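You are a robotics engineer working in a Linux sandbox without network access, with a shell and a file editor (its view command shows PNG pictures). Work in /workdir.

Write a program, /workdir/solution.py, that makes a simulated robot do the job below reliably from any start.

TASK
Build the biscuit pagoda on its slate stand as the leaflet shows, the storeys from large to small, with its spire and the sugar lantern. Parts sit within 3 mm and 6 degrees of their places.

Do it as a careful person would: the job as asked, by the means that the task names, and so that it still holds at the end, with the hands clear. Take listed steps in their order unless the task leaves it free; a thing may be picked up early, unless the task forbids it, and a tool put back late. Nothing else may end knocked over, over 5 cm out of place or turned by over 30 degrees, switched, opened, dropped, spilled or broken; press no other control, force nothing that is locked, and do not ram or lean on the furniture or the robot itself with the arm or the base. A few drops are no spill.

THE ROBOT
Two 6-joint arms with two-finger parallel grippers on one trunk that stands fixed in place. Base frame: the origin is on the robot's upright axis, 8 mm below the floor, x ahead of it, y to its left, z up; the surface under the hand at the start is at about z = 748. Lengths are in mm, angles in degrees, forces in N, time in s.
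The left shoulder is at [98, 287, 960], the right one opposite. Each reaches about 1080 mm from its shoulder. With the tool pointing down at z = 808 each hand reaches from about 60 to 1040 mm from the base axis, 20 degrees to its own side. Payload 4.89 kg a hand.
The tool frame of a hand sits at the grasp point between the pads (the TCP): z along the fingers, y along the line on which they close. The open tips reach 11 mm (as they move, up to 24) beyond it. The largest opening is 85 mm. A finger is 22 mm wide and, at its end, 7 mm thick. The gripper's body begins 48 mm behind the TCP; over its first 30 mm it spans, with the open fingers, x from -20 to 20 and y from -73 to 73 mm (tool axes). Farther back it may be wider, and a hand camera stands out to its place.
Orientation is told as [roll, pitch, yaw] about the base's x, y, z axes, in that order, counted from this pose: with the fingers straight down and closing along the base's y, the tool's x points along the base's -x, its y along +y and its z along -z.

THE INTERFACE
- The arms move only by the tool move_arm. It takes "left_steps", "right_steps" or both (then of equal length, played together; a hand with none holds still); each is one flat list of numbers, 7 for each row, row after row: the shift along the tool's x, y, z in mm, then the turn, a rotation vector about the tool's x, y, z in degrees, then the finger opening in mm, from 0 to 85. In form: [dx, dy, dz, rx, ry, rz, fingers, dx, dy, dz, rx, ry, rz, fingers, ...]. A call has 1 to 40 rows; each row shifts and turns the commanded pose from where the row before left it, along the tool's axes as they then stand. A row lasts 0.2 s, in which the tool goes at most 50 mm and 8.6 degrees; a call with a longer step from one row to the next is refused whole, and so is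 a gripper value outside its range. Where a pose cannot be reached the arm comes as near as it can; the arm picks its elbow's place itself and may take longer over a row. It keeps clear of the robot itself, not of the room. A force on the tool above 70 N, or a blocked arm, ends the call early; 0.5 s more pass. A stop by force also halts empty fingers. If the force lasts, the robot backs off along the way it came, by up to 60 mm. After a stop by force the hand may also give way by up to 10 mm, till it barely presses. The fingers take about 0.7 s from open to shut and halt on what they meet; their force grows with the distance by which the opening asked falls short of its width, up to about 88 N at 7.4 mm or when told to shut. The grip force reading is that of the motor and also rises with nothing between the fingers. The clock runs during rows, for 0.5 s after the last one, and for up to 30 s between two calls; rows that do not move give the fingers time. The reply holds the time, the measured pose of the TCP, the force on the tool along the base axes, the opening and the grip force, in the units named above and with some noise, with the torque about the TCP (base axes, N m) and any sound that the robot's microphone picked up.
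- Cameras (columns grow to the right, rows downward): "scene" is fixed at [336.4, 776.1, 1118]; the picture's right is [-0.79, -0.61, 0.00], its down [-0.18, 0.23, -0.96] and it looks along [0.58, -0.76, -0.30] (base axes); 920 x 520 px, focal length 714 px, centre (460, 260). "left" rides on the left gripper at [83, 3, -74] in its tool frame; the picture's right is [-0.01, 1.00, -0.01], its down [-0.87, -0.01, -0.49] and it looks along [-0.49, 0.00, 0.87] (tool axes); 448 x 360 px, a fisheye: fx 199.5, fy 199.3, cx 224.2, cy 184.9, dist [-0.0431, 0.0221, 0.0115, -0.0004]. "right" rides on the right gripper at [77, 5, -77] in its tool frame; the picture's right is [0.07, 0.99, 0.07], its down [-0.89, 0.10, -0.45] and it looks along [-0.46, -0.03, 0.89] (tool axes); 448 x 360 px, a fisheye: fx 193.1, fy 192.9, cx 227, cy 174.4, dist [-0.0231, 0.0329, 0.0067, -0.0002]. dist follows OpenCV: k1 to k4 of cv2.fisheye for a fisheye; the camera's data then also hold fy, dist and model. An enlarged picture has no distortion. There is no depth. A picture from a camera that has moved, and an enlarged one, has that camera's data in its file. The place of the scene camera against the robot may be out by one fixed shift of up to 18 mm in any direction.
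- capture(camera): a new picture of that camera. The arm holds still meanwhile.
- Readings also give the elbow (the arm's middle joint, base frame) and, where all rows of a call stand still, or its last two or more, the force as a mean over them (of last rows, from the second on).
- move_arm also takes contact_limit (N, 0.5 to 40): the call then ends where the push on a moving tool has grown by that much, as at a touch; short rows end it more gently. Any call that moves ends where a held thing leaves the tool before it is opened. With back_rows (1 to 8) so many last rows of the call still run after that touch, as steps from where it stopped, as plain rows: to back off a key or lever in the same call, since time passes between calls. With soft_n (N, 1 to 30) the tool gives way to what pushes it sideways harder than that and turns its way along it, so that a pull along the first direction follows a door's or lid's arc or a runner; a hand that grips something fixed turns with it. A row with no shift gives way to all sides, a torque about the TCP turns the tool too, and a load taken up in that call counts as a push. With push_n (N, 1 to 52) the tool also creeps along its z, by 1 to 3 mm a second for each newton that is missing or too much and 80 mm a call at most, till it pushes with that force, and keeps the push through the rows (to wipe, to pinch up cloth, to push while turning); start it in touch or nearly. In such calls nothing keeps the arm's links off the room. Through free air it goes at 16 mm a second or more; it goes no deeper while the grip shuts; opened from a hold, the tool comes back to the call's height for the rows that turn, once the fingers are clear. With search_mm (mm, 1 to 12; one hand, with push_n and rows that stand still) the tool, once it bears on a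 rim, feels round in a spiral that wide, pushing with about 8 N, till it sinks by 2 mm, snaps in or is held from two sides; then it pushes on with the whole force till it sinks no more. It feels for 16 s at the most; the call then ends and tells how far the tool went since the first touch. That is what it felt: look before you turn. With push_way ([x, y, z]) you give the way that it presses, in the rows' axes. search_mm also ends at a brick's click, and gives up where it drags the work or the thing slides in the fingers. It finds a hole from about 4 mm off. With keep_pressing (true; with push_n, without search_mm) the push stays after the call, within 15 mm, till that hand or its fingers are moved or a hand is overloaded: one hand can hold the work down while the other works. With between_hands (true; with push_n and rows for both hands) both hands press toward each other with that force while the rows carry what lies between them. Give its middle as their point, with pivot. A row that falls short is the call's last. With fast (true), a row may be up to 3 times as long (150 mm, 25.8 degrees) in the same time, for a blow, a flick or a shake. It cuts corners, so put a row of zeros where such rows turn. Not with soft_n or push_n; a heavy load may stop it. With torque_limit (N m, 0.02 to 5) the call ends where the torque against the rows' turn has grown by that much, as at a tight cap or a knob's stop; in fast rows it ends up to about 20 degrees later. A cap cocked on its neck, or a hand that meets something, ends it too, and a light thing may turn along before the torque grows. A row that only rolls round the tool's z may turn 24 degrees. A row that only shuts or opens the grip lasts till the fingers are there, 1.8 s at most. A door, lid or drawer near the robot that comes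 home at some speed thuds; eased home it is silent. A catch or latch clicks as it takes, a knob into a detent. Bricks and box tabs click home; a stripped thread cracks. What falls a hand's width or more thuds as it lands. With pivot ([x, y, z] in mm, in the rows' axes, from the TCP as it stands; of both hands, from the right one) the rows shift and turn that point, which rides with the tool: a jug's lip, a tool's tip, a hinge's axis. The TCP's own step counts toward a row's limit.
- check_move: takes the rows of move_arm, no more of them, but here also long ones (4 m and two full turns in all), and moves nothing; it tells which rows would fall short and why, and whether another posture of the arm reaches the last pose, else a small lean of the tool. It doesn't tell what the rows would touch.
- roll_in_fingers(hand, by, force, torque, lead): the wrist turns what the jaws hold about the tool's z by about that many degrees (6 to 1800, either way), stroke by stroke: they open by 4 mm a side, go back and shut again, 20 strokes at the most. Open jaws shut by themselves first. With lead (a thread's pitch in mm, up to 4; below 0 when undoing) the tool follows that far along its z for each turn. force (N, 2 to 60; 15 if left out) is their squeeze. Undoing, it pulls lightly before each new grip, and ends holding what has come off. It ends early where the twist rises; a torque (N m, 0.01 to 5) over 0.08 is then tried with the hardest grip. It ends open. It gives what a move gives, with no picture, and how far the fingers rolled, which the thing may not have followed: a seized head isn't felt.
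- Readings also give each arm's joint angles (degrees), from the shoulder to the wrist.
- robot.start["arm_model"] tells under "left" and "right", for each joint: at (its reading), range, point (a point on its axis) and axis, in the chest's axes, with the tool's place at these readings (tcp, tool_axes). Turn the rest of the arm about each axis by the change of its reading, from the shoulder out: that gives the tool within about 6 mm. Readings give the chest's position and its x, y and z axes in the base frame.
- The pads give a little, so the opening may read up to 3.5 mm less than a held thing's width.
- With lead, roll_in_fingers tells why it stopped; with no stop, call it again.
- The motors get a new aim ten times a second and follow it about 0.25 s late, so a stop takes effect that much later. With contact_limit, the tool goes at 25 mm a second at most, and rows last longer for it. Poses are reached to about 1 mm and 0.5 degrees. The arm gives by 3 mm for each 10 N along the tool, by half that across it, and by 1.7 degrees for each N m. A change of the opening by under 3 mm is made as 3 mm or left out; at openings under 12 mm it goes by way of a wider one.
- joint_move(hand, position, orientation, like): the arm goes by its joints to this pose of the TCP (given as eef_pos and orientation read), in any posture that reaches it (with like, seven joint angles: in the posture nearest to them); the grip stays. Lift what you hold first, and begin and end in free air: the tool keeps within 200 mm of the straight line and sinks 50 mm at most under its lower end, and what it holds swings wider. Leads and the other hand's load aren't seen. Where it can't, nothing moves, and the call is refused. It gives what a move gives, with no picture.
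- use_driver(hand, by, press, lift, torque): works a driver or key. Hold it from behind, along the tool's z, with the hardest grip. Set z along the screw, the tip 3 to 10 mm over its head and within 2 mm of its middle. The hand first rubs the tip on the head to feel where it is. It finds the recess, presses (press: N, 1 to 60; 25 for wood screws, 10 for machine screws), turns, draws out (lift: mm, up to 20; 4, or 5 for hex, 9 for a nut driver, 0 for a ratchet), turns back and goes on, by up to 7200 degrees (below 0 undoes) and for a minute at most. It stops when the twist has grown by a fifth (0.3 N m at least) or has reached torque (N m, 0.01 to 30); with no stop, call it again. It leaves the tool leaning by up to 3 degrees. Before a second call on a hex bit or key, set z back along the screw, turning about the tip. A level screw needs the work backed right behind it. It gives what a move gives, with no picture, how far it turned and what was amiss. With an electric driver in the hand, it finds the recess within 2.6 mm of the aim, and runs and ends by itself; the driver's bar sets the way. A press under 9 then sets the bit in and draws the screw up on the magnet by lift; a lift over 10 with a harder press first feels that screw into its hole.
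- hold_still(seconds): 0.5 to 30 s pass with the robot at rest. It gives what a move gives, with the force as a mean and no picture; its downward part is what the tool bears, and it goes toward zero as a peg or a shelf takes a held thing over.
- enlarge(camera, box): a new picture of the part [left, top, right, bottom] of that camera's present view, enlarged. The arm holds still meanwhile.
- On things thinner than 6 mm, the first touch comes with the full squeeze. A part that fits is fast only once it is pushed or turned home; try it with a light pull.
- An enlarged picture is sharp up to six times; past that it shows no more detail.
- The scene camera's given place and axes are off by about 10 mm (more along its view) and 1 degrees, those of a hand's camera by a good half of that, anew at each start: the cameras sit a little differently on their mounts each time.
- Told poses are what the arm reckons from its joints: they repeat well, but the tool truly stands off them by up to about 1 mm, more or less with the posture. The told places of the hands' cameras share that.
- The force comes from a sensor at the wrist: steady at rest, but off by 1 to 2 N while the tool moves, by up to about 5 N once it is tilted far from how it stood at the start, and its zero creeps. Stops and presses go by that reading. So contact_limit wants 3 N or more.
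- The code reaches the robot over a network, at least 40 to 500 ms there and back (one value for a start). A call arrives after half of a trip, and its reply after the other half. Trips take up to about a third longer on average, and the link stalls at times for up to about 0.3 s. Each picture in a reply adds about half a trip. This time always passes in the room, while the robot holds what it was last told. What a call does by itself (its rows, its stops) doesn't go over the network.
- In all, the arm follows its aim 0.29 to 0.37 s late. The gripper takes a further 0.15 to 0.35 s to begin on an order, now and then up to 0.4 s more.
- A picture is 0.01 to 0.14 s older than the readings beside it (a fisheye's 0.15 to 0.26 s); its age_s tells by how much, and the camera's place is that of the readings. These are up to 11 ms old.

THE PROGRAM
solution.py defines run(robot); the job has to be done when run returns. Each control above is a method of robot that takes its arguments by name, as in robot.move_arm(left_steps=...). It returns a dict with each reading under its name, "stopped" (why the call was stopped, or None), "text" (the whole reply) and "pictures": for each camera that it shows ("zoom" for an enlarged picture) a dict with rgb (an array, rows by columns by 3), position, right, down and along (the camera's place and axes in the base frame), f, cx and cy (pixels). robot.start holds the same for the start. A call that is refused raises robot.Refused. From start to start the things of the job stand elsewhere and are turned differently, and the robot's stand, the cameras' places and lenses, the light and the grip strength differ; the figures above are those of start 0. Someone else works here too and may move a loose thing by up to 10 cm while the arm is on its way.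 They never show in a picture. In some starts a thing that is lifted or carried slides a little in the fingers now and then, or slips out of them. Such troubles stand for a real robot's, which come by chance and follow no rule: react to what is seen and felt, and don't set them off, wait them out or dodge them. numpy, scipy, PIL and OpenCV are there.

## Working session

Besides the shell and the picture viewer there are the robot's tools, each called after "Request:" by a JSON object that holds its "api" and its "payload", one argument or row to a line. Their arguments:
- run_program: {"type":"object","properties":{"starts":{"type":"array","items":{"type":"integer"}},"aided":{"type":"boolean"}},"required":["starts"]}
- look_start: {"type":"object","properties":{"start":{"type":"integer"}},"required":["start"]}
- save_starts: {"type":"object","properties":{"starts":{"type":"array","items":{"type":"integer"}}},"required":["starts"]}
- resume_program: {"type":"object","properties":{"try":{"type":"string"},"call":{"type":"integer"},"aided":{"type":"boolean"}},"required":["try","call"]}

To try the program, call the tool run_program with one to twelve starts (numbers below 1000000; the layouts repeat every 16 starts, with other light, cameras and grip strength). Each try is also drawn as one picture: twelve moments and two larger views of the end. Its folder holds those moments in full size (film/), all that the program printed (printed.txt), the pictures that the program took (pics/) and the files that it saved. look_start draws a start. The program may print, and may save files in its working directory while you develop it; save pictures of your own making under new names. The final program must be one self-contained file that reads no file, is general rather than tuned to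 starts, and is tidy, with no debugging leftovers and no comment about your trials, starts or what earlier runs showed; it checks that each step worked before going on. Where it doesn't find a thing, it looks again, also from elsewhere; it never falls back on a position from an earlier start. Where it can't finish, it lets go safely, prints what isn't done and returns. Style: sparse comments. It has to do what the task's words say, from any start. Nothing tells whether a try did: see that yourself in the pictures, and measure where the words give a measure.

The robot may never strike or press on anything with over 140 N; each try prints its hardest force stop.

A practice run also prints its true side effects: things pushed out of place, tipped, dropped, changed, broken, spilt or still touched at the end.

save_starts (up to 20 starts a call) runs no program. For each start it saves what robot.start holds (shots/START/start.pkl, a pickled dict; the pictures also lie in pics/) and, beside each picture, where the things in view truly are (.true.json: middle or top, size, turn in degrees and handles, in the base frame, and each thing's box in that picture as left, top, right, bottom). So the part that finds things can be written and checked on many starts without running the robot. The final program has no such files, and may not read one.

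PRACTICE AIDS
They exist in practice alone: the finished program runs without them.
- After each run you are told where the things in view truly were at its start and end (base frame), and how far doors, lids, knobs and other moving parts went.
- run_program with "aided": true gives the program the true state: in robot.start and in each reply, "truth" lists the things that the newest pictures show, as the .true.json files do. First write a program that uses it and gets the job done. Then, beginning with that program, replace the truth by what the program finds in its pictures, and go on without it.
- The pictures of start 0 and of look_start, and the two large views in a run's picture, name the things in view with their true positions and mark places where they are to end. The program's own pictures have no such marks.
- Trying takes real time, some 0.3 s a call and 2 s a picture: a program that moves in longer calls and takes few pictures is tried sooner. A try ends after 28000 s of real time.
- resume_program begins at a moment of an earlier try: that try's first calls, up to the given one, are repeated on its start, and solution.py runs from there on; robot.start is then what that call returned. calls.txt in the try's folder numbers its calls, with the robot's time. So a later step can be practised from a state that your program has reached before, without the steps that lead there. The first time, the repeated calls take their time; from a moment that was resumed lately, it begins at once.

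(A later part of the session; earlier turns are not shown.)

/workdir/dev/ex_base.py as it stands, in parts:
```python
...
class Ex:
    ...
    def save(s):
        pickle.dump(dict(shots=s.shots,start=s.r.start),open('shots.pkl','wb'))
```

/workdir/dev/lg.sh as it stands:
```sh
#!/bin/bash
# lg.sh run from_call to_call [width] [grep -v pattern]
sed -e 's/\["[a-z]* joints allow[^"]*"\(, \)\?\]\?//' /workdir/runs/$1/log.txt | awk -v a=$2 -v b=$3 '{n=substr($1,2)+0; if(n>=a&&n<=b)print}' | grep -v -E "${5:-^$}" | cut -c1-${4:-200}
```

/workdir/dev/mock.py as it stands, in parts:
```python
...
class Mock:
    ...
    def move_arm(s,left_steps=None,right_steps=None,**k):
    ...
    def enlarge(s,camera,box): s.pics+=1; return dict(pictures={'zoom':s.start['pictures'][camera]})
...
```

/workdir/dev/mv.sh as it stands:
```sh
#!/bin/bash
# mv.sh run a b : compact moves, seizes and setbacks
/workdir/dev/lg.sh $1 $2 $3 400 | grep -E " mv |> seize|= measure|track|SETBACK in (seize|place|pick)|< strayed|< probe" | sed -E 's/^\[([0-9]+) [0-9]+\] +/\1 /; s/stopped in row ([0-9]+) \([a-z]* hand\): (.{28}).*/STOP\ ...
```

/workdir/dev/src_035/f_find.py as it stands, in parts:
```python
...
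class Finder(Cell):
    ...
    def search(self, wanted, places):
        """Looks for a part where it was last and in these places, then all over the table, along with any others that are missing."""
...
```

Request:
{"api": "run_program", "payload": {
  "starts": [89,90,91,92,93,94,95,96,97,98]
}}

```text
start 89: the program ran to its end; ended at 2024 s after 999 calls; force stops 0; side effects: none; picture: runs/036_start89/film.png
truly, at the start (base frame, mm): slate pagoda stand middle [838.0, 58.0, 768.0], turned -92.0 degrees; large wall biscuit middle [938.0, 404.0, 790.0], turned -98.0 degrees; large chocolate roof middle [952.0, -116.0, 769.0], turned -117.0 degrees; large wall biscuit middle [747.0, 309.0, 790.0], turned -98.0 degrees; middle wall biscuit middle [834.0, 297.0, 790.0], turned -98.0 degrees; small wall biscuit middle [921.0, 284.0, 790.0], turned -98.0 degrees; middle chocolate roof middle [949.0, -279.0, 769.0], turned 79.0 degrees; small wall biscuit middle [851.0, 416.0, 790.0], turned -98.0 degrees; small chocolate roof middle [765.0, -153.0, 769.0], turned -96.0 degrees; middle wall biscuit middle [763.0, 428.0, 790.0], turned -98.0 degrees; gilded chocolate spire middle [821.0, -202.0, 794.0], turned 88.0 degrees; sugar lantern middle [783.0, -346.0, 792.0], turned 99.0 degrees; ornament holder middle [757.0, -297.0, 765.0], turned -91.0 degrees; biscuit holder middle [842.0, 356.0, 764.0], turned 82.0 degrees; white prep board middle [860.0, 69.0, 751.0], turned -89.0 degrees
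truly, at the end (base frame, mm): slate pagoda stand middle [838.0, 58.0, 768.0], turned -92.0 degrees; large wall biscuit middle [838.0, 81.0, 799.0], turned 178.0 degrees; large chocolate roof middle [838.0, 81.0, 830.0], turned 178.0 degrees; large wall biscuit middle [839.0, 81.0, 799.0], turned 88.0 degrees; middle wall biscuit middle [838.0, 82.0, 862.0], turned 178.0 degrees; small wall biscuit middle [838.0, 81.0, 925.0], turned 88.0 degrees; middle chocolate roof middle [838.0, 82.0, 893.0], turned 88.0 degrees; small wall biscuit middle [837.0, 82.0, 925.0], turned 178.0 degrees; small chocolate roof middle [837.0, 81.0, 956.0], turned -92.0 degrees; middle wall biscuit middle [838.0, 82.0, 862.0], turned 88.0 degrees; gilded chocolate spire middle [837.0, 81.0, 994.0], turned 124.0 degrees; sugar lantern middle [803.0, -11.0, 792.0], turned 151.0 degrees; ornament holder middle [757.0, -297.0, 765.0], turned -91.0 degrees; biscuit holder middle [842.0, 356.0, 764.0], turned 82.0 degrees
The pagoda is built, with its spire and lantern.

start 90: the program ran to its end; ended at 1692 s after 979 calls; force stops 0; side effects: none; picture: runs/036_start90/film.png
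truly, at the start (base frame, mm): slate pagoda stand middle [834.0, 17.0, 766.0], turned -102.0 degrees; large wall biscuit middle [973.0, 335.0, 788.0], turned -88.0 degrees; large chocolate roof middle [950.0, -196.0, 767.0], turned 84.0 degrees; large wall biscuit middle [792.0, 201.0, 788.0], turned -88.0 degrees; middle wall biscuit middle [885.0, 205.0, 788.0], turned -88.0 degrees; small wall biscuit middle [978.0, 208.0, 788.0], turned -88.0 degrees; middle chocolate roof middle [958.0, -351.0, 767.0], turned -9.0 degrees; small wall biscuit middle [880.0, 332.0, 788.0], turned -88.0 degrees; small chocolate roof middle [796.0, -176.0, 767.0], turned 157.0 degrees; middle wall biscuit middle [787.0, 328.0, 788.0], turned -88.0 degrees; gilded chocolate spire middle [743.0, -420.0, 793.0], turned -118.0 degrees; sugar lantern middle [723.0, -310.0, 787.0], turned -128.0 degrees; ornament holder middle [803.0, -332.0, 762.0], turned -90.0 degrees; biscuit holder middle [883.0, 268.0, 761.0], turned 92.0 degrees
truly, at the end (base frame, mm): slate pagoda stand middle [834.0, 17.0, 766.0], turned -102.0 degrees; large wall biscuit middle [839.0, 41.0, 798.0], turned -12.0 degrees; large chocolate roof middle [839.0, 41.0, 831.0], turned 78.0 degrees; large wall biscuit middle [839.0, 40.0, 798.0], turned -102.0 degrees; middle wall biscuit middle [839.0, 41.0, 864.0], turned -13.0 degrees; small wall biscuit middle [840.0, 41.0, 931.0], turned -102.0 degrees; middle chocolate roof middle [839.0, 41.0, 897.0], turned -12.0 degrees; small wall biscuit middle [840.0, 41.0, 931.0], turned 168.0 degrees; small chocolate roof middle [840.0, 41.0, 964.0], turned 167.0 degrees; middle wall biscuit middle [839.0, 41.0, 864.0], turned 77.0 degrees; gilded chocolate spire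 middle [840.0, 42.0, 1003.0], turned -81.0 degrees; sugar lantern middle [785.0, -47.0, 791.0], turned -96.0 degrees; ornament holder middle [803.0, -332.0, 762.0], turned -90.0 degrees
The pagoda is built, with its spire and lantern.

start 91: the program ran to its end; ended at 1708 s after 932 calls; force stops 0; side effects: none; picture: runs/036_start91/film.png
truly, at the start (base frame, mm): slate pagoda stand middle [794.0, 67.0, 770.0], turned -171.0 degrees; large wall biscuit middle [781.0, 382.0, 793.0], turned 6.0 degrees; large chocolate roof middle [930.0, -164.0, 771.0], turned -177.0 degrees; large wall biscuit middle [930.0, 209.0, 793.0], turned 6.0 degrees; middle wall biscuit middle [919.0, 302.0, 793.0], turned 6.0 degrees; small wall biscuit middle [909.0, 396.0, 793.0], turned 6.0 degrees; middle chocolate roof middle [916.0, -324.0, 771.0], turned -87.0 degrees; small wall biscuit middle [792.0, 288.0, 793.0], turned 6.0 degrees; small chocolate roof middle [784.0, -171.0, 771.0], turned 154.0 degrees; middle wall biscuit middle [802.0, 195.0, 793.0], turned 6.0 degrees; gilded chocolate spire middle [773.0, -400.0, 797.0], turned 71.0 degrees; sugar lantern middle [652.0, -225.0, 760.0], turned 95.0 degrees; ornament holder middle [773.0, -333.0, 766.0], turned -92.0 degrees; biscuit holder middle [856.0, 295.0, 765.0], turned -174.0 degrees
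truly, at the end (base frame, mm): slate pagoda stand middle [794.0, 67.0, 770.0], turned -171.0 degrees; large wall biscuit middle [819.0, 72.0, 802.0], turned -81.0 degrees; large chocolate roof middle [819.0, 72.0, 836.0], turned -171.0 degrees; large wall biscuit middle [819.0, 71.0, 802.0], turned 9.0 degrees; middle wall biscuit middle [819.0, 72.0, 870.0], turned -81.0 degrees; small wall biscuit middle [819.0, 72.0, 937.0], turned 10.0 degrees; middle chocolate roof middle [819.0, 72.0, 903.0], turned -80.0 degrees; small wall biscuit middle [819.0, 72.0, 937.0], turned -81.0 degrees; small chocolate roof middle [820.0, 72.0, 971.0], turned -170.0 degrees; middle wall biscuit middle [819.0, 72.0, 870.0], turned 9.0 degrees; gilded chocolate spire middle [820.0, 72.0, 1011.0], turned 119.0 degrees; sugar lantern middle [716.0, 90.0, 795.0], turned -96.0 degrees; ornament holder middle [772.0, -338.0, 766.0], turned -92.0 degrees; biscuit holder middle [856.0, 295.0, 765.0], turned -174.0 degrees
The pagoda is built, with its spire and lantern.

start 92: the program ran to its end; ended at 1863 s after 1034 calls; force stops 0; side effects: none; picture: runs/036_start92/film.png
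truly, at the start (base frame, mm): slate pagoda stand middle [764.0, 144.0, 773.0], turned -179.0 degrees; large wall biscuit middle [740.0, 333.0, 794.0], turned 84.0 degrees; large chocolate roof middle [925.0, -63.0, 774.0], turned 79.0 degrees; large wall biscuit middle [930.0, 434.0, 794.0], turned 84.0 degrees; middle wall biscuit middle [842.0, 444.0, 794.0], turned 84.0 degrees; small wall biscuit middle [753.0, 453.0, 794.0], turned 84.0 degrees; middle chocolate roof middle [906.0, -215.0, 774.0], turned 105.0 degrees; small wall biscuit middle [829.0, 323.0, 794.0], turned 84.0 degrees; small chocolate roof middle [767.0, -56.0, 774.0], turned 174.0 degrees; middle wall biscuit middle [917.0, 313.0, 794.0], turned 84.0 degrees; gilded chocolate spire middle [694.0, -151.0, 798.0], turned -13.0 degrees; sugar lantern middle [750.0, -282.0, 793.0], turned -69.0 degrees; ornament holder middle [769.0, -206.0, 769.0], turned -90.0 degrees
truly, at the end (base frame, mm): slate pagoda stand middle [764.0, 144.0, 773.0], turned -179.0 degrees; large wall biscuit middle [787.0, 144.0, 804.0], turned 91.0 degrees; large chocolate roof middle [787.0, 144.0, 835.0], turned 92.0 degrees; large wall biscuit middle [787.0, 144.0, 804.0], turned 2.0 degrees; middle wall biscuit middle [787.0, 143.0, 867.0], turned -88.0 degrees; small wall biscuit middle [786.0, 143.0, 931.0], turned 2.0 degrees; middle chocolate roof middle [787.0, 143.0, 899.0], turned 92.0 degrees; small wall biscuit middle [787.0, 143.0, 931.0], turned -89.0 degrees; small chocolate roof middle [787.0, 144.0, 962.0], turned -178.0 degrees; middle wall biscuit middle [787.0, 143.0, 867.0], turned 2.0 degrees; gilded chocolate spire middle [786.0, 144.0, 1000.0], turned 15.0 degrees; sugar lantern middle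 [693.0, 175.0, 797.0], turned -105.0 degrees; ornament holder middle [769.0, -206.0, 769.0], turned -90.0 degrees; biscuit holder middle [835.0, 383.0, 768.0], turned -96.0 degrees
Setback: the small roof is no longer where it was.
The pagoda is built, with its spire and lantern.

start 93: the program ran to its end; ended at 1751 s after 969 calls; force stops 0; side effects: none; picture: runs/036_start93/film.png
truly, at the start (base frame, mm): slate pagoda stand middle [874.0, 74.0, 770.0], turned 171.0 degrees; large wall biscuit middle [916.0, 443.0, 791.0], turned -74.0 degrees; large chocolate roof middle [949.0, -104.0, 771.0], turned -172.0 degrees; large wall biscuit middle [780.0, 280.0, 791.0], turned -74.0 degrees; middle wall biscuit middle [864.0, 303.0, 791.0], turned -74.0 degrees; small wall biscuit middle [949.0, 327.0, 791.0], turned 106.0 degrees; middle chocolate roof middle [963.0, -251.0, 771.0], turned 160.0 degrees; small wall biscuit middle [832.0, 419.0, 791.0], turned -74.0 degrees; small chocolate roof middle [798.0, -87.0, 771.0], turned 71.0 degrees; middle wall biscuit middle [747.0, 395.0, 791.0], turned -74.0 degrees; gilded chocolate spire middle [748.0, -250.0, 795.0], turned -16.0 degrees; sugar lantern middle [1050.0, -249.0, 790.0], turned 10.0 degrees; ornament holder middle [806.0, -245.0, 767.0], turned -86.0 degrees; biscuit holder middle [848.0, 361.0, 765.0], turned 106.0 degrees
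truly, at the end (base frame, mm): slate pagoda stand middle [874.0, 74.0, 770.0], turned 171.0 degrees; large wall biscuit middle [897.0, 70.0, 800.0], turned -99.0 degrees; large chocolate roof middle [898.0, 71.0, 832.0], turned 171.0 degrees; large wall biscuit middle [898.0, 70.0, 800.0], turned -9.0 degrees; middle wall biscuit middle [898.0, 70.0, 863.0], turned -99.0 degrees; small wall biscuit middle [897.0, 71.0, 926.0], turned 171.0 degrees; middle chocolate roof middle [897.0, 70.0, 894.0], turned 170.0 degrees; small wall biscuit middle [897.0, 70.0, 926.0], turned -100.0 degrees; small chocolate roof middle [897.0, 70.0, 957.0], turned 81.0 degrees; middle wall biscuit middle [898.0, 70.0, 863.0], turned -9.0 degrees; gilded chocolate spire middle [897.0, 70.0, 995.0], turned 0.0 degrees; sugar lantern middle [811.0, 116.0, 793.0], turned 26.0 degrees; ornament holder middle [806.0, -245.0, 767.0], turned -86.0 degrees; biscuit holder middle [848.0, 361.0, 765.0], turned 106.0 degrees
The pagoda is built, with its spire and lantern.

start 94: the program ran to its end; ended at 1949 s after 993 calls; force stops 0; side effects: none; picture: runs/036_start94/film.png
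truly, at the start (base frame, mm): slate pagoda stand middle [732.0, 31.0, 769.0], turned -151.0 degrees; large wall biscuit middle [752.0, 282.0, 790.0], turned 76.0 degrees; large chocolate roof middle [936.0, -159.0, 769.0], turned 178.0 degrees; large wall biscuit middle [956.0, 358.0, 790.0], turned 76.0 degrees; middle wall biscuit middle [869.0, 380.0, 790.0], turned 77.0 degrees; small wall biscuit middle [782.0, 401.0, 790.0], turned 76.0 degrees; middle chocolate roof middle [935.0, -293.0, 769.0], turned 86.0 degrees; small wall biscuit middle [840.0, 260.0, 790.0], turned 76.0 degrees; small chocolate roof middle [761.0, -153.0, 769.0], turned -66.0 degrees; middle wall biscuit middle [927.0, 239.0, 790.0], turned 76.0 degrees; gilded chocolate spire middle [640.0, -208.0, 753.0], turned 107.0 degrees; sugar lantern middle [650.0, -255.0, 758.0], turned -86.0 degrees; biscuit holder middle [854.0, 320.0, 764.0], turned -104.0 degrees; ornament holder middle [778.0, -299.0, 765.0], turned -89.0 degrees
truly, at the end (base frame, mm): slate pagoda stand middle [732.0, 31.0, 769.0], turned -151.0 degrees; large wall biscuit middle [752.0, 43.0, 800.0], turned -61.0 degrees; large chocolate roof middle [752.0, 43.0, 832.0], turned -151.0 degrees; large wall biscuit middle [752.0, 43.0, 800.0], turned 29.0 degrees; middle wall biscuit middle [752.0, 43.0, 864.0], turned -61.0 degrees; small wall biscuit middle [752.0, 43.0, 929.0], turned 29.0 degrees; middle chocolate roof middle [752.0, 43.0, 896.0], turned 119.0 degrees; small wall biscuit middle [753.0, 43.0, 929.0], turned 119.0 degrees; small chocolate roof middle [753.0, 43.0, 961.0], turned -61.0 degrees; middle wall biscuit middle [752.0, 43.0, 864.0], turned 30.0 degrees; gilded chocolate spire middle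 [753.0, 44.0, 999.0], turned -138.0 degrees; sugar lantern middle [654.0, 25.0, 793.0], turned 100.0 degrees; ornament holder middle [778.0, -299.0, 765.0], turned -89.0 degrees; biscuit holder middle [854.0, 320.0, 764.0], turned -104.0 degrees
The pagoda is built, with its spire and lantern.

start 95: the program ran to its end; ended at 1665 s after 951 calls; force stops 0; side effects: none; picture: runs/036_start95/film.png
truly, at the start (base frame, mm): slate pagoda stand middle [750.0, 170.0, 772.0], turned -152.0 degrees; large wall biscuit middle [738.0, 330.0, 793.0], turned 97.0 degrees; large chocolate roof middle [921.0, -1.0, 773.0], turned 78.0 degrees; large wall biscuit middle [898.0, 471.0, 793.0], turned 97.0 degrees; middle wall biscuit middle [810.0, 460.0, 793.0], turned 97.0 degrees; small wall biscuit middle [723.0, 449.0, 793.0], turned 97.0 degrees; middle chocolate roof middle [920.0, -158.0, 773.0], turned 142.0 degrees; small wall biscuit middle [825.0, 341.0, 793.0], turned 97.0 degrees; small chocolate roof middle [752.0, -45.0, 773.0], turned 87.0 degrees; middle wall biscuit middle [913.0, 352.0, 793.0], turned 97.0 degrees; gilded chocolate spire middle [712.0, -155.0, 797.0], turned -124.0 degrees; sugar lantern middle [824.0, -150.0, 792.0], turned 142.0 degrees; ornament holder middle [768.0, -175.0, 768.0], turned -88.0 degrees; biscuit holder middle [818.0, 401.0, 767.0], turned -83.0 degrees; white prep board middle [830.0, 167.0, 755.0], turned -88.0 degrees
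truly, at the end (base frame, mm): slate pagoda stand middle [750.0, 170.0, 772.0], turned -152.0 degrees; large wall biscuit middle [771.0, 181.0, 802.0], turned 118.0 degrees; large chocolate roof middle [771.0, 182.0, 834.0], turned 118.0 degrees; large wall biscuit middle [771.0, 181.0, 802.0], turned 29.0 degrees; middle wall biscuit middle [771.0, 182.0, 865.0], turned -62.0 degrees; small wall biscuit middle [771.0, 182.0, 928.0], turned 28.0 degrees; middle chocolate roof middle [771.0, 182.0, 897.0], turned 118.0 degrees; small wall biscuit middle [771.0, 182.0, 928.0], turned 118.0 degrees; small chocolate roof middle [771.0, 182.0, 960.0], turned 118.0 degrees; middle wall biscuit middle [771.0, 182.0, 865.0], turned -152.0 degrees; gilded chocolate spire middle [771.0, 182.0, 997.0], turned -96.0 degrees; sugar lantern middle [673.0, 166.0, 795.0], turned -170.0 degrees; ornament holder middle [768.0, -175.0, 768.0], turned -88.0 degrees; biscuit holder middle [818.0, 401.0, 767.0], turned -83.0 degrees
The pagoda is built, with its spire and lantern.

start 96: the program ran to its end; ended at 1712 s after 957 calls; force stops 0; side effects: none; picture: runs/036_start96/film.png
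truly, at the start (base frame, mm): slate pagoda stand middle [799.0, 161.0, 771.0], turned -105.0 degrees; large wall biscuit middle [745.0, 346.0, 793.0], turned 76.0 degrees; large chocolate roof middle [908.0, -77.0, 772.0], turned 176.0 degrees; large wall biscuit middle [950.0, 421.0, 793.0], turned 76.0 degrees; middle wall biscuit middle [863.0, 443.0, 793.0], turned 76.0 degrees; small wall biscuit middle [775.0, 465.0, 793.0], turned 76.0 degrees; middle chocolate roof middle [888.0, -216.0, 772.0], turned 169.0 degrees; small wall biscuit middle [833.0, 324.0, 793.0], turned 76.0 degrees; small chocolate roof middle [732.0, -56.0, 772.0], turned 36.0 degrees; middle wall biscuit middle [920.0, 302.0, 793.0], turned 76.0 degrees; gilded chocolate spire middle [652.0, -166.0, 785.0], turned 119.0 degrees; sugar lantern middle [821.0, -284.0, 791.0], turned -80.0 degrees; ornament holder middle [756.0, -200.0, 767.0], turned -90.0 degrees; biscuit holder middle [848.0, 383.0, 766.0], turned -104.0 degrees
truly, at the end (base frame, mm): slate pagoda stand middle [799.0, 161.0, 771.0], turned -105.0 degrees; large wall biscuit middle [805.0, 184.0, 802.0], turned -15.0 degrees; large chocolate roof middle [805.0, 184.0, 834.0], turned 165.0 degrees; large wall biscuit middle [805.0, 184.0, 802.0], turned 75.0 degrees; middle wall biscuit middle [805.0, 183.0, 866.0], turned -15.0 degrees; small wall biscuit middle [805.0, 183.0, 931.0], turned 76.0 degrees; middle chocolate roof middle [805.0, 183.0, 899.0], turned -104.0 degrees; small wall biscuit middle [805.0, 183.0, 931.0], turned 165.0 degrees; small chocolate roof middle [805.0, 183.0, 963.0], turned 75.0 degrees; middle wall biscuit middle [805.0, 184.0, 866.0], turned 76.0 degrees; gilded chocolate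 spire middle [805.0, 183.0, 1001.0], turned 151.0 degrees; sugar lantern middle [749.0, 101.0, 795.0], turned -59.0 degrees; ornament holder middle [756.0, -200.0, 767.0], turned -90.0 degrees; biscuit holder middle [848.0, 383.0, 766.0], turned -104.0 degrees
The pagoda is built, with its spire and lantern.

start 97: the program ran to its end; ended at 1934 s after 1055 calls; force stops 0; side effects: none; picture: runs/036_start97/film.png
truly, at the start (base frame, mm): slate pagoda stand middle [817.0, 89.0, 760.0], turned 14.0 degrees; large wall biscuit middle [968.0, 378.0, 783.0], turned -118.0 degrees; large chocolate roof middle [917.0, -101.0, 761.0], turned 89.0 degrees; large wall biscuit middle [743.0, 353.0, 783.0], turned -118.0 degrees; middle wall biscuit middle [826.0, 309.0, 783.0], turned -118.0 degrees; small wall biscuit middle [908.0, 265.0, 783.0], turned -118.0 degrees; middle chocolate roof middle [908.0, -236.0, 761.0], turned -91.0 degrees; small wall biscuit middle [886.0, 422.0, 783.0], turned -118.0 degrees; small chocolate roof middle [766.0, -76.0, 761.0], turned 164.0 degrees; middle wall biscuit middle [804.0, 466.0, 783.0], turned -118.0 degrees; gilded chocolate spire middle [1022.0, -221.0, 776.0], turned 101.0 degrees; sugar lantern middle [816.0, -272.0, 781.0], turned 112.0 degrees; ornament holder middle [764.0, -238.0, 757.0], turned -91.0 degrees; biscuit holder middle [856.0, 366.0, 755.0], turned 62.0 degrees; white prep board middle [849.0, 92.0, 743.0], turned -91.0 degrees
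truly, at the end (base frame, mm): slate pagoda stand middle [817.0, 89.0, 760.0], turned 14.0 degrees; large wall biscuit middle [793.0, 84.0, 793.0], turned 104.0 degrees; large chocolate roof middle [793.0, 84.0, 826.0], turned 104.0 degrees; large wall biscuit middle [793.0, 84.0, 793.0], turned -166.0 degrees; middle wall biscuit middle [792.0, 84.0, 860.0], turned 104.0 degrees; small wall biscuit middle [792.0, 83.0, 926.0], turned -166.0 degrees; middle chocolate roof middle [792.0, 83.0, 893.0], turned -76.0 degrees; small wall biscuit middle [792.0, 83.0, 926.0], turned 104.0 degrees; small chocolate roof middle [792.0, 83.0, 960.0], turned 104.0 degrees; middle wall biscuit middle [792.0, 84.0, 860.0], turned -166.0 degrees; gilded chocolate spire middle [792.0, 83.0, 1000.0], turned 117.0 degrees; sugar lantern middle [896.0, 73.0, 785.0], turned 44.0 degrees; ornament holder middle [764.0, -238.0, 757.0], turned -91.0 degrees; biscuit holder middle [856.0, 366.0, 755.0], turned 62.0 degrees
Setback: the fingers did not get hold of the small roof.
Setback: the small roof is no longer where it was.
The pagoda is built, with its spire and lantern.

start 98: the program ran to its end; ended at 4832 s after 1842 calls; force stops 0; side effects: pagoda roof broken; picture: runs/036_start98/film.png
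truly, at the start (base frame, mm): slate pagoda stand middle [904.0, 81.0, 758.0], turned -16.0 degrees; large wall biscuit middle [934.0, 183.0, 780.0], turned 156.0 degrees; large chocolate roof middle [938.0, -187.0, 759.0], turned -108.0 degrees; large wall biscuit middle [897.0, 394.0, 780.0], turned 156.0 degrees; middle wall biscuit middle [860.0, 314.0, 780.0], turned 156.0 degrees; small wall biscuit middle [824.0, 233.0, 780.0], turned -25.0 degrees; middle chocolate roof middle [920.0, -325.0, 759.0], turned -108.0 degrees; small wall biscuit middle [970.0, 264.0, 780.0], turned 156.0 degrees; small chocolate roof middle [776.0, -180.0, 759.0], turned -102.0 degrees; middle wall biscuit middle [1007.0, 344.0, 780.0], turned 156.0 degrees; gilded chocolate spire middle [626.0, -337.0, 743.0], turned 86.0 degrees; sugar lantern middle [780.0, -471.0, 766.0], turned 38.0 degrees; ornament holder middle [777.0, -303.0, 755.0], turned -95.0 degrees; biscuit holder middle [915.0, 289.0, 754.0], turned -24.0 degrees
truly, at the end (base frame, mm): slate pagoda stand middle [904.0, 81.0, 758.0], turned -16.0 degrees; large wall biscuit middle [882.0, 88.0, 789.0], turned 74.0 degrees; large chocolate roof middle [881.0, 88.0, 821.0], turned -16.0 degrees; large wall biscuit middle [881.0, 88.0, 789.0], turned 164.0 degrees; middle wall biscuit middle [881.0, 88.0, 852.0], turned -107.0 degrees; small wall biscuit middle [824.0, 233.0, 780.0], turned -25.0 degrees; middle chocolate roof middle [920.0, -324.0, 759.0], turned -108.0 degrees; small wall biscuit middle [970.0, 264.0, 780.0], turned 156.0 degrees; small chocolate roof middle [776.0, -180.0, 759.0], turned -102.0 degrees; middle wall biscuit middle [881.0, 88.0, 852.0], turned 164.0 degrees; gilded chocolate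 spire middle [626.0, -337.0, 743.0], turned 86.0 degrees; sugar lantern middle [780.0, -471.0, 766.0], turned 38.0 degrees; ornament holder middle [777.0, -303.0, 755.0], turned -95.0 degrees
Setback: the fingers did not get hold of the middle roof.
Setback: the middle roof is no longer where it was.
Setback: the middle roof is not to be found.
Setback: the middle roof is not to be found.
Setback: the middle roof is not to be found.
Not in place: middle roof; small wall, slot up; small wall, slot down; small roof; sugar lantern; spire.
```

```bash
cd /workdir && cp solution.py dev/solution_036.py; ls runs/036_start98 runs/036_start98/pics | head -20; wc -l runs/036_start98/calls.txt; sed -n 560,640p runs/036_start98/calls.txt | cut -c1-200
```

```text
runs/036_start98:
calls.txt
film
film.png
pics
printed.txt
solution.py

runs/036_start98/pics:
000_left.json
000_left.png
000_right.json
000_right.png
000_scene.json
000_scene.png
013_left.json
013_left.png
017_zoom.json
017_zoom.png
020_zoom.json
1842 runs/036_start98/calls.txt
560 1046.3 s move_arm
561 1047.4 s hold_still
562 1047.5 s enlarge
563 1047.7 s enlarge
564 1049.2 s move_arm
565 1050.3 s hold_still
566 1052.1 s move_arm
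567 1055.1 s move_arm
568 1056.3 s hold_still
569 1062.4 s move_arm
570 1065.3 s move_arm
571 1066.7 s hold_still
572 1066.8 s enlarge
573 1070.2 s move_arm
574 1071.5 s hold_still
575 1071.6 s enlarge
576 1071.7 s enlarge
577 1074.4 s move_arm
578 1077.7 s move_arm
579 1078.9 s hold_still
580 1079.0 s enlarge
581 1081.2 s move_arm
582 1083.8 s move_arm
583 1085.0 s hold_still
584 1085.1 s enlarge
585 1087.4 s move_arm
586 1091.0 s move_arm
587 1092.4 s move_arm
588 1095.1 s move_arm
589 1096.6 s hold_still
590 1098.2 s move_arm
591 1100.0 s move_arm
592 1101.8 s move_arm
593 1103.4 s move_arm
594 1105.0 s move_arm
595 1106.6 s move_arm
596 1108.4 s move_arm
597 1110.0 s move_arm
598 1111.8 s move_arm
599 1113.6 s move_arm
600 1115.4 s move_arm
601 1118.6 s move_arm
602 1120.2 s hold_still
603 1122.3 s move_arm
604 1124.6 s move_arm
605 1125.8 s hold_still
606 1125.9 s enlarge
607 1127.9 s move_arm
608 1130.1 s move_arm
609 1131.3 s hold_still
610 1131.4 s enlarge
611 1133.3 s hold_still
612 1135.6 s move_arm
613 1136.8 s hold_still
614 1136.9 s enlarge
615 1141.2 s move_arm
616 1142.5 s hold_still
617 1142.6 s enlarge
618 1159.8 s move_arm
619 1161.0 s hold_still
620 1161.2 s enlarge
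621 1165.2 s move_arm
622 1168.7 s move_arm
623 1169.9 s hold_still
624 1170.0 s enlarge
625 1173.9 s move_arm
626 1175.2 s hold_still
627 1175.3 s enlarge
628 1189.8 s move_arm
629 1191.5 s move_arm
630 1195.2 s move_arm
631 1196.4 s hold_still
632 1196.5 s capture
633 1199.2 s move_arm
634 1200.4 s hold_still
635 1200.5 s capture
636 1203.2 s move_arm
637 1204.4 s hold_still
638 1204.5 s capture
639 1208.0 s move_arm
640 1209.2 s hold_still
```

View /workdir/runs/036_start98/film.png

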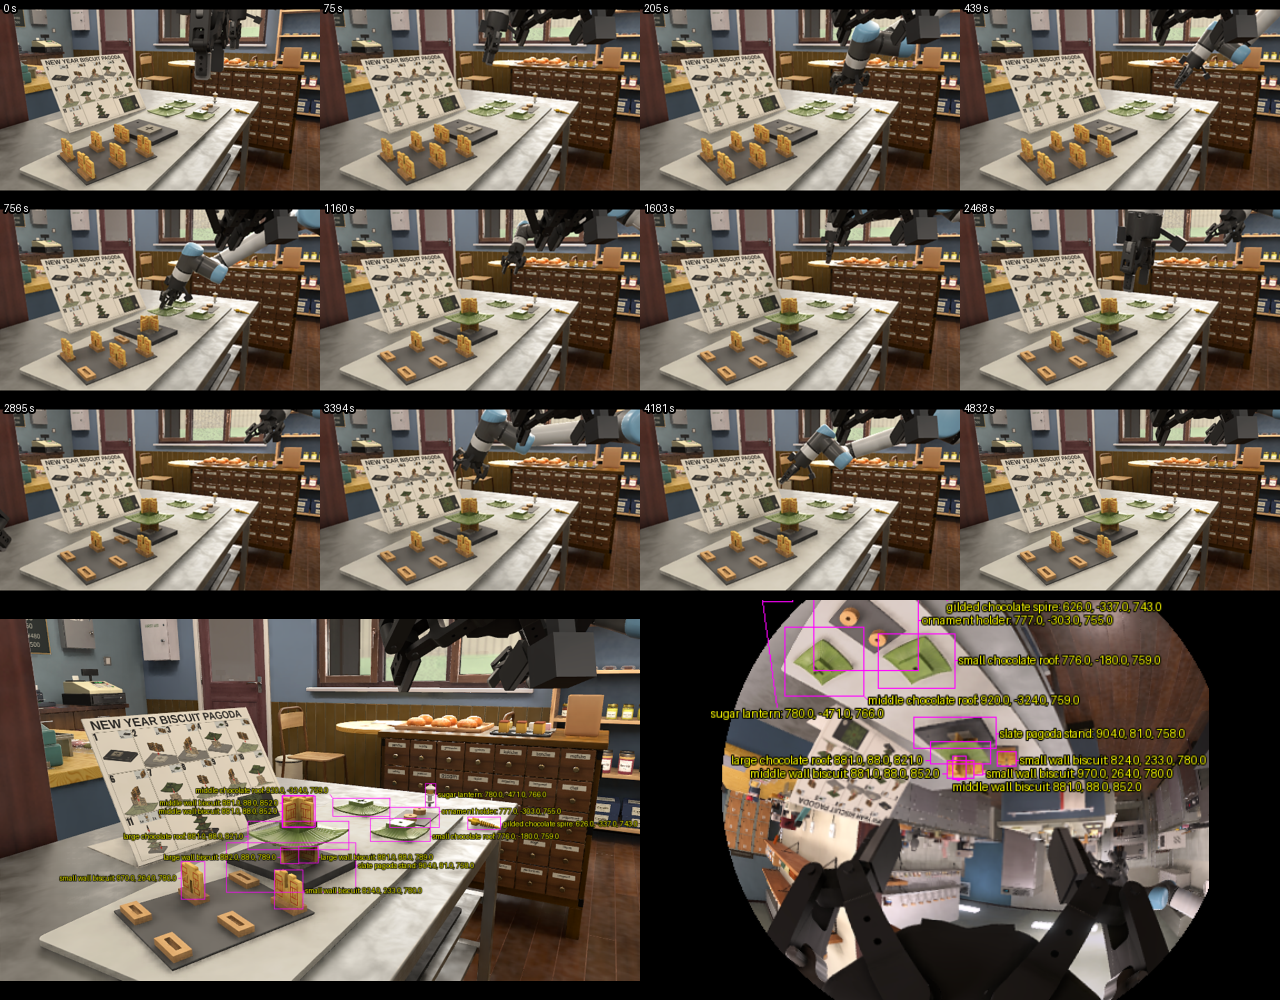

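```bash
cd /workdir && python - <<'E'
from PIL import Image
ims=[Image.open('runs/036_start98/pics/%d_zoom.png'%n) for n in (580,584,606,610)]
o=Image.new('RGB',(sum(i.width for i in ims),max(i.height for i in ims)))
x=0
for i in ims: o.paste(i,(x,0)); x+=i.width
o.save('/tmp/a.png')
E
cat > solution.py <<'E'
def run(robot):
    s=robot.start
    print({k:s[k] for k in ('clock','right_eef_pos','right_orientation','right_width','right_finger_force','right_ft_force','stopped') if k in s})
    raise SystemExit
E
grep -n "mr@\|R:mr" <(python dev/summ.py 035_start82) | grep -o "R:mr[^|]*"; dev/mv.sh 035_start82 1 9 170;  dev/mv.sh 035_start82 693 712 170
```

```text
R:mr@693 F10 m3 p1(-0.4) T 0.4/0.2 
1 mv l 3 [583.8,367.3,1012.9] [0.0,0.0,0.0] F [0.0,0.2,0.0] w 0.0 0.0 55.4 
3 mv l 3 [583.8,367.3,1012.9] [0.0,0.0,0.0] F [-0.2,0.0,0.0] w 85.0 85.2 0.1 
4 mv r 3 [536.1,-164.8,1006.4] [0.0,0.0,0.0] F [0.1,0.0,0.0] w 0.0 0.0 68.4 
6 mv r 3 [536.1,-164.8,1006.4] [0.0,0.0,0.0] F [0.0,-0.1,-0.1] w 85.0 85.2 0.1 
7 mv r 14 [582.6,-251.8,1083.5] [-0.1,-47.9,55.1] F [-0.4,-3.4,-1.1] w 85.0 85.2 0.1 
8 mv l 12 [800.5,115.5,983.9] [0.0,-6.8,-0.3] F [0.0,-0.4,0.5] w 85.0 85.2 0.0 
693 R101 track middle wall,slot down [689,692,693] q 0.93 [882.42 88.22 852.73] [-0.34 0.05 74.17] moved 0.58 0.45
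693 = measure middle wall,slot down True [689,692,693] q 0.93 0.88 0.93 rel [-0.22 -0.31 0.14] [-0.29 0.13 0.02] hold [-121.25 77.33 464.83] [-139.74 27.71 60.98]
693 > seize right middle roof Grip([-4.36 0. 40.06] [180. 30. 180.] w46.4 c0.60) [920.46 -324.11 747.51] [0.24 -0.07 -17.94]
694 mv r 3 [782.8,106.7,948.3] [-0.5,-50.8,-13.2] F [-1.1,-2.8,-2.0] w 85.0 84.8 0.0 
695 mv r 15 [869.8,-321.5,884.2] [0.3,-30.1,-8.7] F [-2.0,-1.0,-0.7] w 85.0 84.8 0.0 
697 R103 track middle roof [697] q 0.97 [920.27 -324.37 747.73] [0.1 -0.17 -17.95] moved 0.39 0.17
698 mv r 3 [869.9,-321.6,884.1] [0.3,-30.1,-8.7] F [-2.2,-1.2,-0.6] w 58.4 58.9 0.0 
699 mv r 5 [891.8,-315.8,831.5] [0.1,-30.1,-18.2] F [-1.3,-1.2,-0.2] w 58.4 58.9 0.1 
701 R104 track middle roof [697,701] q 0.96 [920.37 -324.21 747.53] [0.05 -0.09 -17.95] moved 0.28 0.09
702 mv r 6 5 [902.4,-318.9,811.9] [0.1,-30.0,-17.7] F [-1.0,-1.8,0.0] w 58.4 58.9 0.1 
703 mv r 14 5 [916.2,-323.7,788.0] [0.1,-30.0,-18.2] F [-1.2,-1.8,-0.1] w 58.4 58.9 0.1 
704 mv r 3 [916.1,-323.7,788.2] [-0.1,-30.5,-18.1] F [-1.0,-2.0,0.4] w 44.8 46.0 10.5 
705 mv r 7 15 [916.3,-323.5,808.0] [-0.1,-30.5,-18.1] F [-1.2,-1.4,-1.6] w 44.8 46.0 10.4 
707 R105 track slate stand [707] q 0.84 [881.99 88.38 769.66] [0.28 0.12 -16.02] moved 0.28 0.28
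708 mv r 22 [880.8,83.3,932.6] [0.0,-30.5,74.3] F [0.0,-2.1,-0.6] w 44.8 46.0 10.3 
710 mv l 13 [897.2,210.5,972.4] [-0.5,-61.3,-96.5] F [3.0,-1.8,0.6] w 14.5 14.4 0.0 Traceback (most recent call last):
  File "<stdin>", line 2, in <module>
    fp = builtins.open(filename, "rb")
FileNotFoundError: [Errno 2] No such file or directory: 'runs/036_start98/pics/580_zoom.png'
```

View /tmp/a.png

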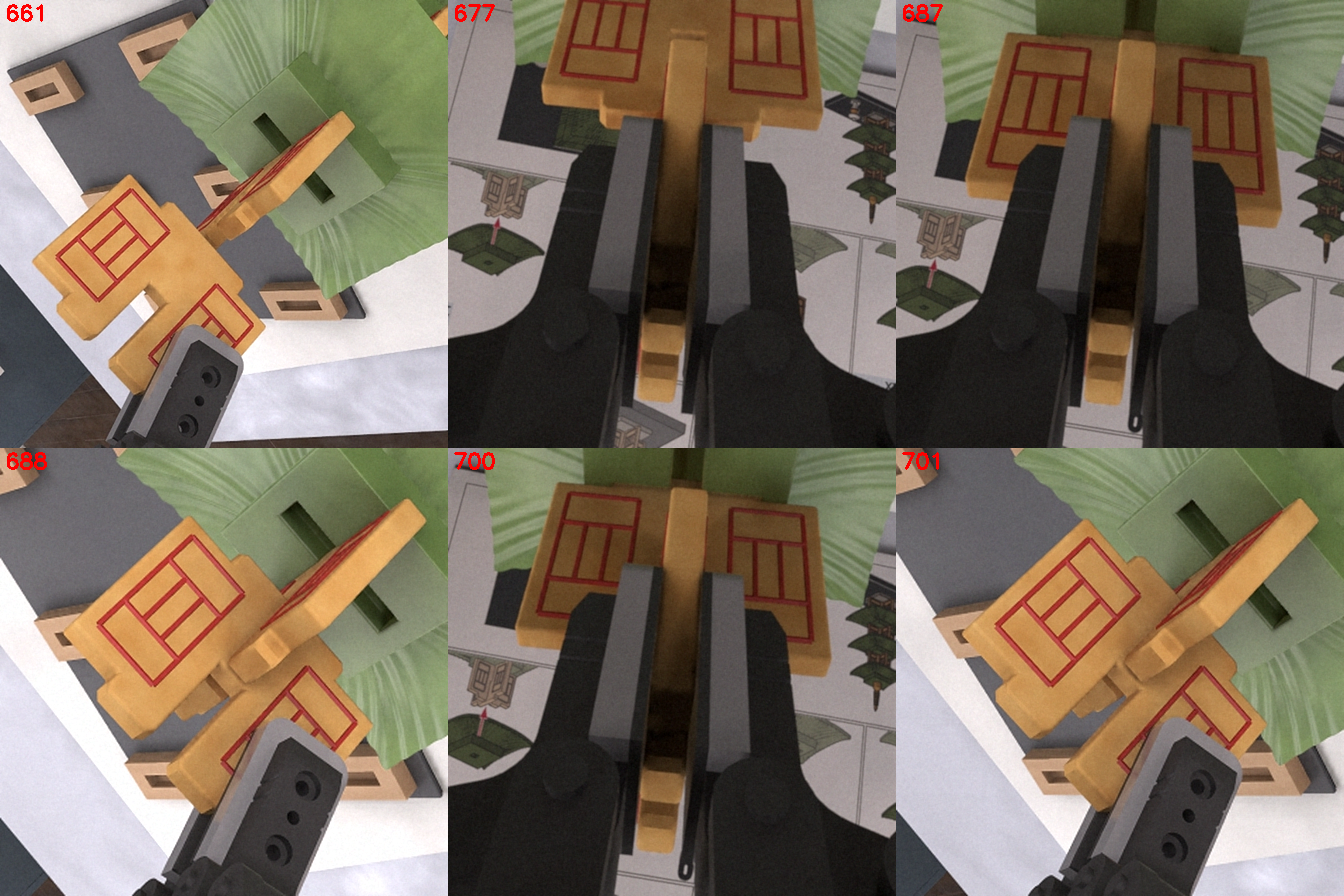

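Request:
{"api": "resume_program", "payload": {
  "try": "036_start98",
  "call": 590
}}

```text
start 98: the program ran to its end; ended at 1098 s after 0 calls; force stops 0; side effects: pagoda roof broken; the hand isn't clear of pagoda roof; picture: runs/037_start98/film.png
truly, at the start (base frame, mm): slate pagoda stand middle [904.0, 81.0, 758.0], turned -16.0 degrees; large wall biscuit middle [934.0, 183.0, 780.0], turned 156.0 degrees; large chocolate roof middle [938.0, -187.0, 759.0], turned -108.0 degrees; large wall biscuit middle [897.0, 394.0, 780.0], turned 156.0 degrees; middle wall biscuit middle [860.0, 314.0, 780.0], turned 156.0 degrees; small wall biscuit middle [824.0, 233.0, 780.0], turned -25.0 degrees; middle chocolate roof middle [920.0, -325.0, 759.0], turned -108.0 degrees; small wall biscuit middle [970.0, 264.0, 780.0], turned 156.0 degrees; small chocolate roof middle [776.0, -180.0, 759.0], turned -102.0 degrees; middle wall biscuit middle [1007.0, 344.0, 780.0], turned 156.0 degrees; gilded chocolate spire middle [626.0, -337.0, 743.0], turned 86.0 degrees; sugar lantern middle [780.0, -471.0, 766.0], turned 38.0 degrees; ornament holder middle [777.0, -303.0, 755.0], turned -95.0 degrees; biscuit holder middle [915.0, 289.0, 754.0], turned -24.0 degrees
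truly, at the end (base frame, mm): slate pagoda stand middle [904.0, 81.0, 758.0], turned -16.0 degrees; large wall biscuit middle [882.0, 88.0, 789.0], turned 74.0 degrees; large chocolate roof middle [881.0, 88.0, 821.0], turned -16.0 degrees; large wall biscuit middle [881.0, 88.0, 789.0], turned 164.0 degrees; middle wall biscuit middle [881.0, 88.0, 852.0], turned -107.0 degrees; small wall biscuit middle [824.0, 233.0, 780.0], turned -25.0 degrees; middle chocolate roof middle [920.0, -324.0, 759.0], turned -108.0 degrees; small wall biscuit middle [970.0, 264.0, 780.0], turned 156.0 degrees; small chocolate roof middle [776.0, -180.0, 759.0], turned -102.0 degrees; middle wall biscuit middle [881.0, 88.0, 852.0], turned 164.0 degrees; gilded chocolate spire middle [626.0, -337.0, 743.0], turned 86.0 degrees; sugar lantern middle [780.0, -471.0, 766.0], turned 38.0 degrees; ornament holder middle [777.0, -303.0, 755.0], turned -95.0 degrees; white prep board middle [882.0, 28.0, 741.0], turned -95.0 degrees; leaflet middle [1206.0, -45.0, 868.0], turned -104.0 degrees; black prep board middle [870.0, -14.0, 471.0], turned -95.0 degrees
{'clock': 1098.2, 'right_eef_pos': [915.2, -322.8, 787.0], 'right_orientation': [0.1, -30.1, -18.4], 'right_width': 54.3, 'right_finger_force': 0.0, 'right_ft_force': [1.5, 1.0, -0.2], 'stopped': None}
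```

```bash
cd /workdir && ls runs/036_start98/pics | grep png | tr '\n' ' ' | cut -c1-900; cat > solution.py <<'E'
def run(robot):
    s=robot.start
    print(s['text'])
    raise KeyError('experiment')
E
```

```text
000_left.png 000_right.png 000_scene.png 013_left.png 017_zoom.png 020_zoom.png 024_zoom.png 028_zoom.png 032_zoom.png 036_zoom.png 040_zoom.png 044_zoom.png 050_zoom.png 053_zoom.png 057_zoom.png 061_zoom.png 065_zoom.png 069_zoom.png 073_zoom.png 077_zoom.png 082_right.png 086_right.png 089_right.png 093_right.png 096_right.png 1002_left.png 1005_left.png 1008_left.png 100_right.png 1010_left.png 1013_left.png 1016_left.png 1020_zoom.png 1023_zoom.png 1027_zoom.png 1030_zoom.png 1033_zoom.png 1036_zoom.png 1039_zoom.png 103_right.png 1042_zoom.png 1045_zoom.png 1048_zoom.png 1051_zoom.png 1054_zoom.png 1058_zoom.png 1061_zoom.png 1064_zoom.png 1067_zoom.png 1070_zoom.png 1073_zoom.png 1076_zoom.png 1079_zoom.png 1082_zoom.png 1085_zoom.png 1089_zoom.png 108_left.png 1092_zoom.png 1095_zoom.png 1098_zoom.png 1101_zoom.png 1104_zoom.png 1107_zoom.png 1112_right.png 1115_right.png 1118_ri
```

Request:
{"api": "resume_program", "payload": {
  "try": "036_start98",
  "call": 588
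}}

```text
start 98: the program crashed; ended at 1095 s after 0 calls; force stops 0; side effects: pagoda roof broken; the hand isn't clear of pagoda roof; picture: runs/038_start98/film.png
truly, at the start (base frame, mm): slate pagoda stand middle [904.0, 81.0, 758.0], turned -16.0 degrees; large wall biscuit middle [934.0, 183.0, 780.0], turned 156.0 degrees; large chocolate roof middle [938.0, -187.0, 759.0], turned -108.0 degrees; large wall biscuit middle [897.0, 394.0, 780.0], turned 156.0 degrees; middle wall biscuit middle [860.0, 314.0, 780.0], turned 156.0 degrees; small wall biscuit middle [824.0, 233.0, 780.0], turned -25.0 degrees; middle chocolate roof middle [920.0, -325.0, 759.0], turned -108.0 degrees; small wall biscuit middle [970.0, 264.0, 780.0], turned 156.0 degrees; small chocolate roof middle [776.0, -180.0, 759.0], turned -102.0 degrees; middle wall biscuit middle [1007.0, 344.0, 780.0], turned 156.0 degrees; gilded chocolate spire middle [626.0, -337.0, 743.0], turned 86.0 degrees; sugar lantern middle [780.0, -471.0, 766.0], turned 38.0 degrees; ornament holder middle [777.0, -303.0, 755.0], turned -95.0 degrees; biscuit holder middle [915.0, 289.0, 754.0], turned -24.0 degrees
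truly, at the end (base frame, mm): slate pagoda stand middle [904.0, 81.0, 758.0], turned -16.0 degrees; large wall biscuit middle [882.0, 88.0, 789.0], turned 74.0 degrees; large chocolate roof middle [881.0, 88.0, 821.0], turned -16.0 degrees; large wall biscuit middle [881.0, 88.0, 789.0], turned 164.0 degrees; middle wall biscuit middle [881.0, 88.0, 852.0], turned -107.0 degrees; small wall biscuit middle [824.0, 233.0, 780.0], turned -25.0 degrees; middle chocolate roof middle [920.0, -324.0, 759.0], turned -108.0 degrees; small wall biscuit middle [970.0, 264.0, 780.0], turned 156.0 degrees; small chocolate roof middle [776.0, -180.0, 759.0], turned -102.0 degrees; middle wall biscuit middle [881.0, 88.0, 852.0], turned 164.0 degrees; gilded chocolate spire middle [626.0, -337.0, 743.0], turned 86.0 degrees; sugar lantern middle [780.0, -471.0, 766.0], turned 38.0 degrees; ornament holder middle [777.0, -303.0, 755.0], turned -95.0 degrees; white prep board middle [882.0, 28.0, 741.0], turned -95.0 degrees; leaflet middle [1206.0, -45.0, 868.0], turned -104.0 degrees; black prep board middle [870.0, -14.0, 471.0], turned -95.0 degrees
clock: 1095.1
left_eef_pos: [573.0, 391.0, 1075.5]
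left_orientation: [0.1, -47.9, -55.2]
left_ft_force: [-0.9, -0.4, -3.3]
left_mean force: [-1.11, -0.34, -3.21]
left_torque: [-0.32, -0.38, 0.12]
left_width: 14.8
left_finger_force: 0.1
left_joint angles: [-34.4, -8.0, 0.0, 119.6, 112.2, 42.1, -89.2]
left_elbow: [15.1, 380.9, 1380.9]
right_eef_pos: [915.2, -322.8, 786.8]
right_orientation: [0.1, -30.1, -18.4]
right_ft_force: [1.6, 1.2, -0.4]
right_mean force: [1.47, 0.84, -0.4]
right_torque: [-0.19, 0.19, -0.12]
right_width: 45.2
right_finger_force: 0.2
right_joint angles: [0.1, 55.8, 0.0, 74.0, 158.6, 99.0, 16.1]
right_elbow: [411.0, -413.2, 1199.0]
right joints allow a turn about the tool's z of: [160.0, -190.0]
chest position: [0.1, 0.0, 959.8]
chest axes: [[1.0, 0.0, 0.0], [0.0, 1.0, 0.0], [0.0, 0.0, 1.0]]
stopped in row 3 (right hand): the held thing left the tool; the commanded pose is now the measured one
Traceback (most recent call last):
  File "solution.py", line 4, in run
    raise KeyError('experiment')
KeyError: 'experiment'
```

```bash
cd /workdir && cat > solution.py <<'E'
def run(robot):
    s=robot.start
    print(s['right_eef_pos'],s['right_orientation'],s['right_width'],s['right_ft_force'])
    def f(w,n=3):
        r=robot.move_arm(right_steps=[0,0,0,0,0,0,w]*n)
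        return r
    out=[]
    for cmd in (47,46.6,46.3,46.1,45.9,45.7,45.5,45.3,45.1,44.9,44.7,44.5,44.2,43.9,43.5):
        for w0 in (50.5,51.3):
            a=f(w0)['right_width']
            r=f(cmd)
            out.append('%.1f>%.1f:%.1f/%.1f%s'%(a,cmd,r['right_width'],r['right_finger_force'],'!' if r['stopped'] else ''))
            if r['stopped']: break
        if r['stopped']: break
    print(' '.join(out)); print(r['right_ft_force'])
    f(60); robot.enlarge(camera='right',box=[120,60,330,270])
    raise KeyError('experiment')
E
python - <<'E'
from PIL import Image
import glob,re
ns=sorted(int(re.search(r'(\d+)_zoom',p).group(1)) for p in glob.glob('/workdir/runs/036_start98/pics/*_zoom.png'))
ns=[n for n in ns if 578<n<615]; print(ns)
ims=[Image.open('/workdir/runs/036_start98/pics/%d_zoom.png'%n) for n in ns[:4]]
o=Image.new('RGB',(sum(i.width for i in ims),max(i.height for i in ims)))
x=0
for i in ims: o.paste(i,(x,0)); x+=i.width
o.save('/tmp/a.png')
E
```

```text
[581, 582, 596, 597, 607, 608]
```

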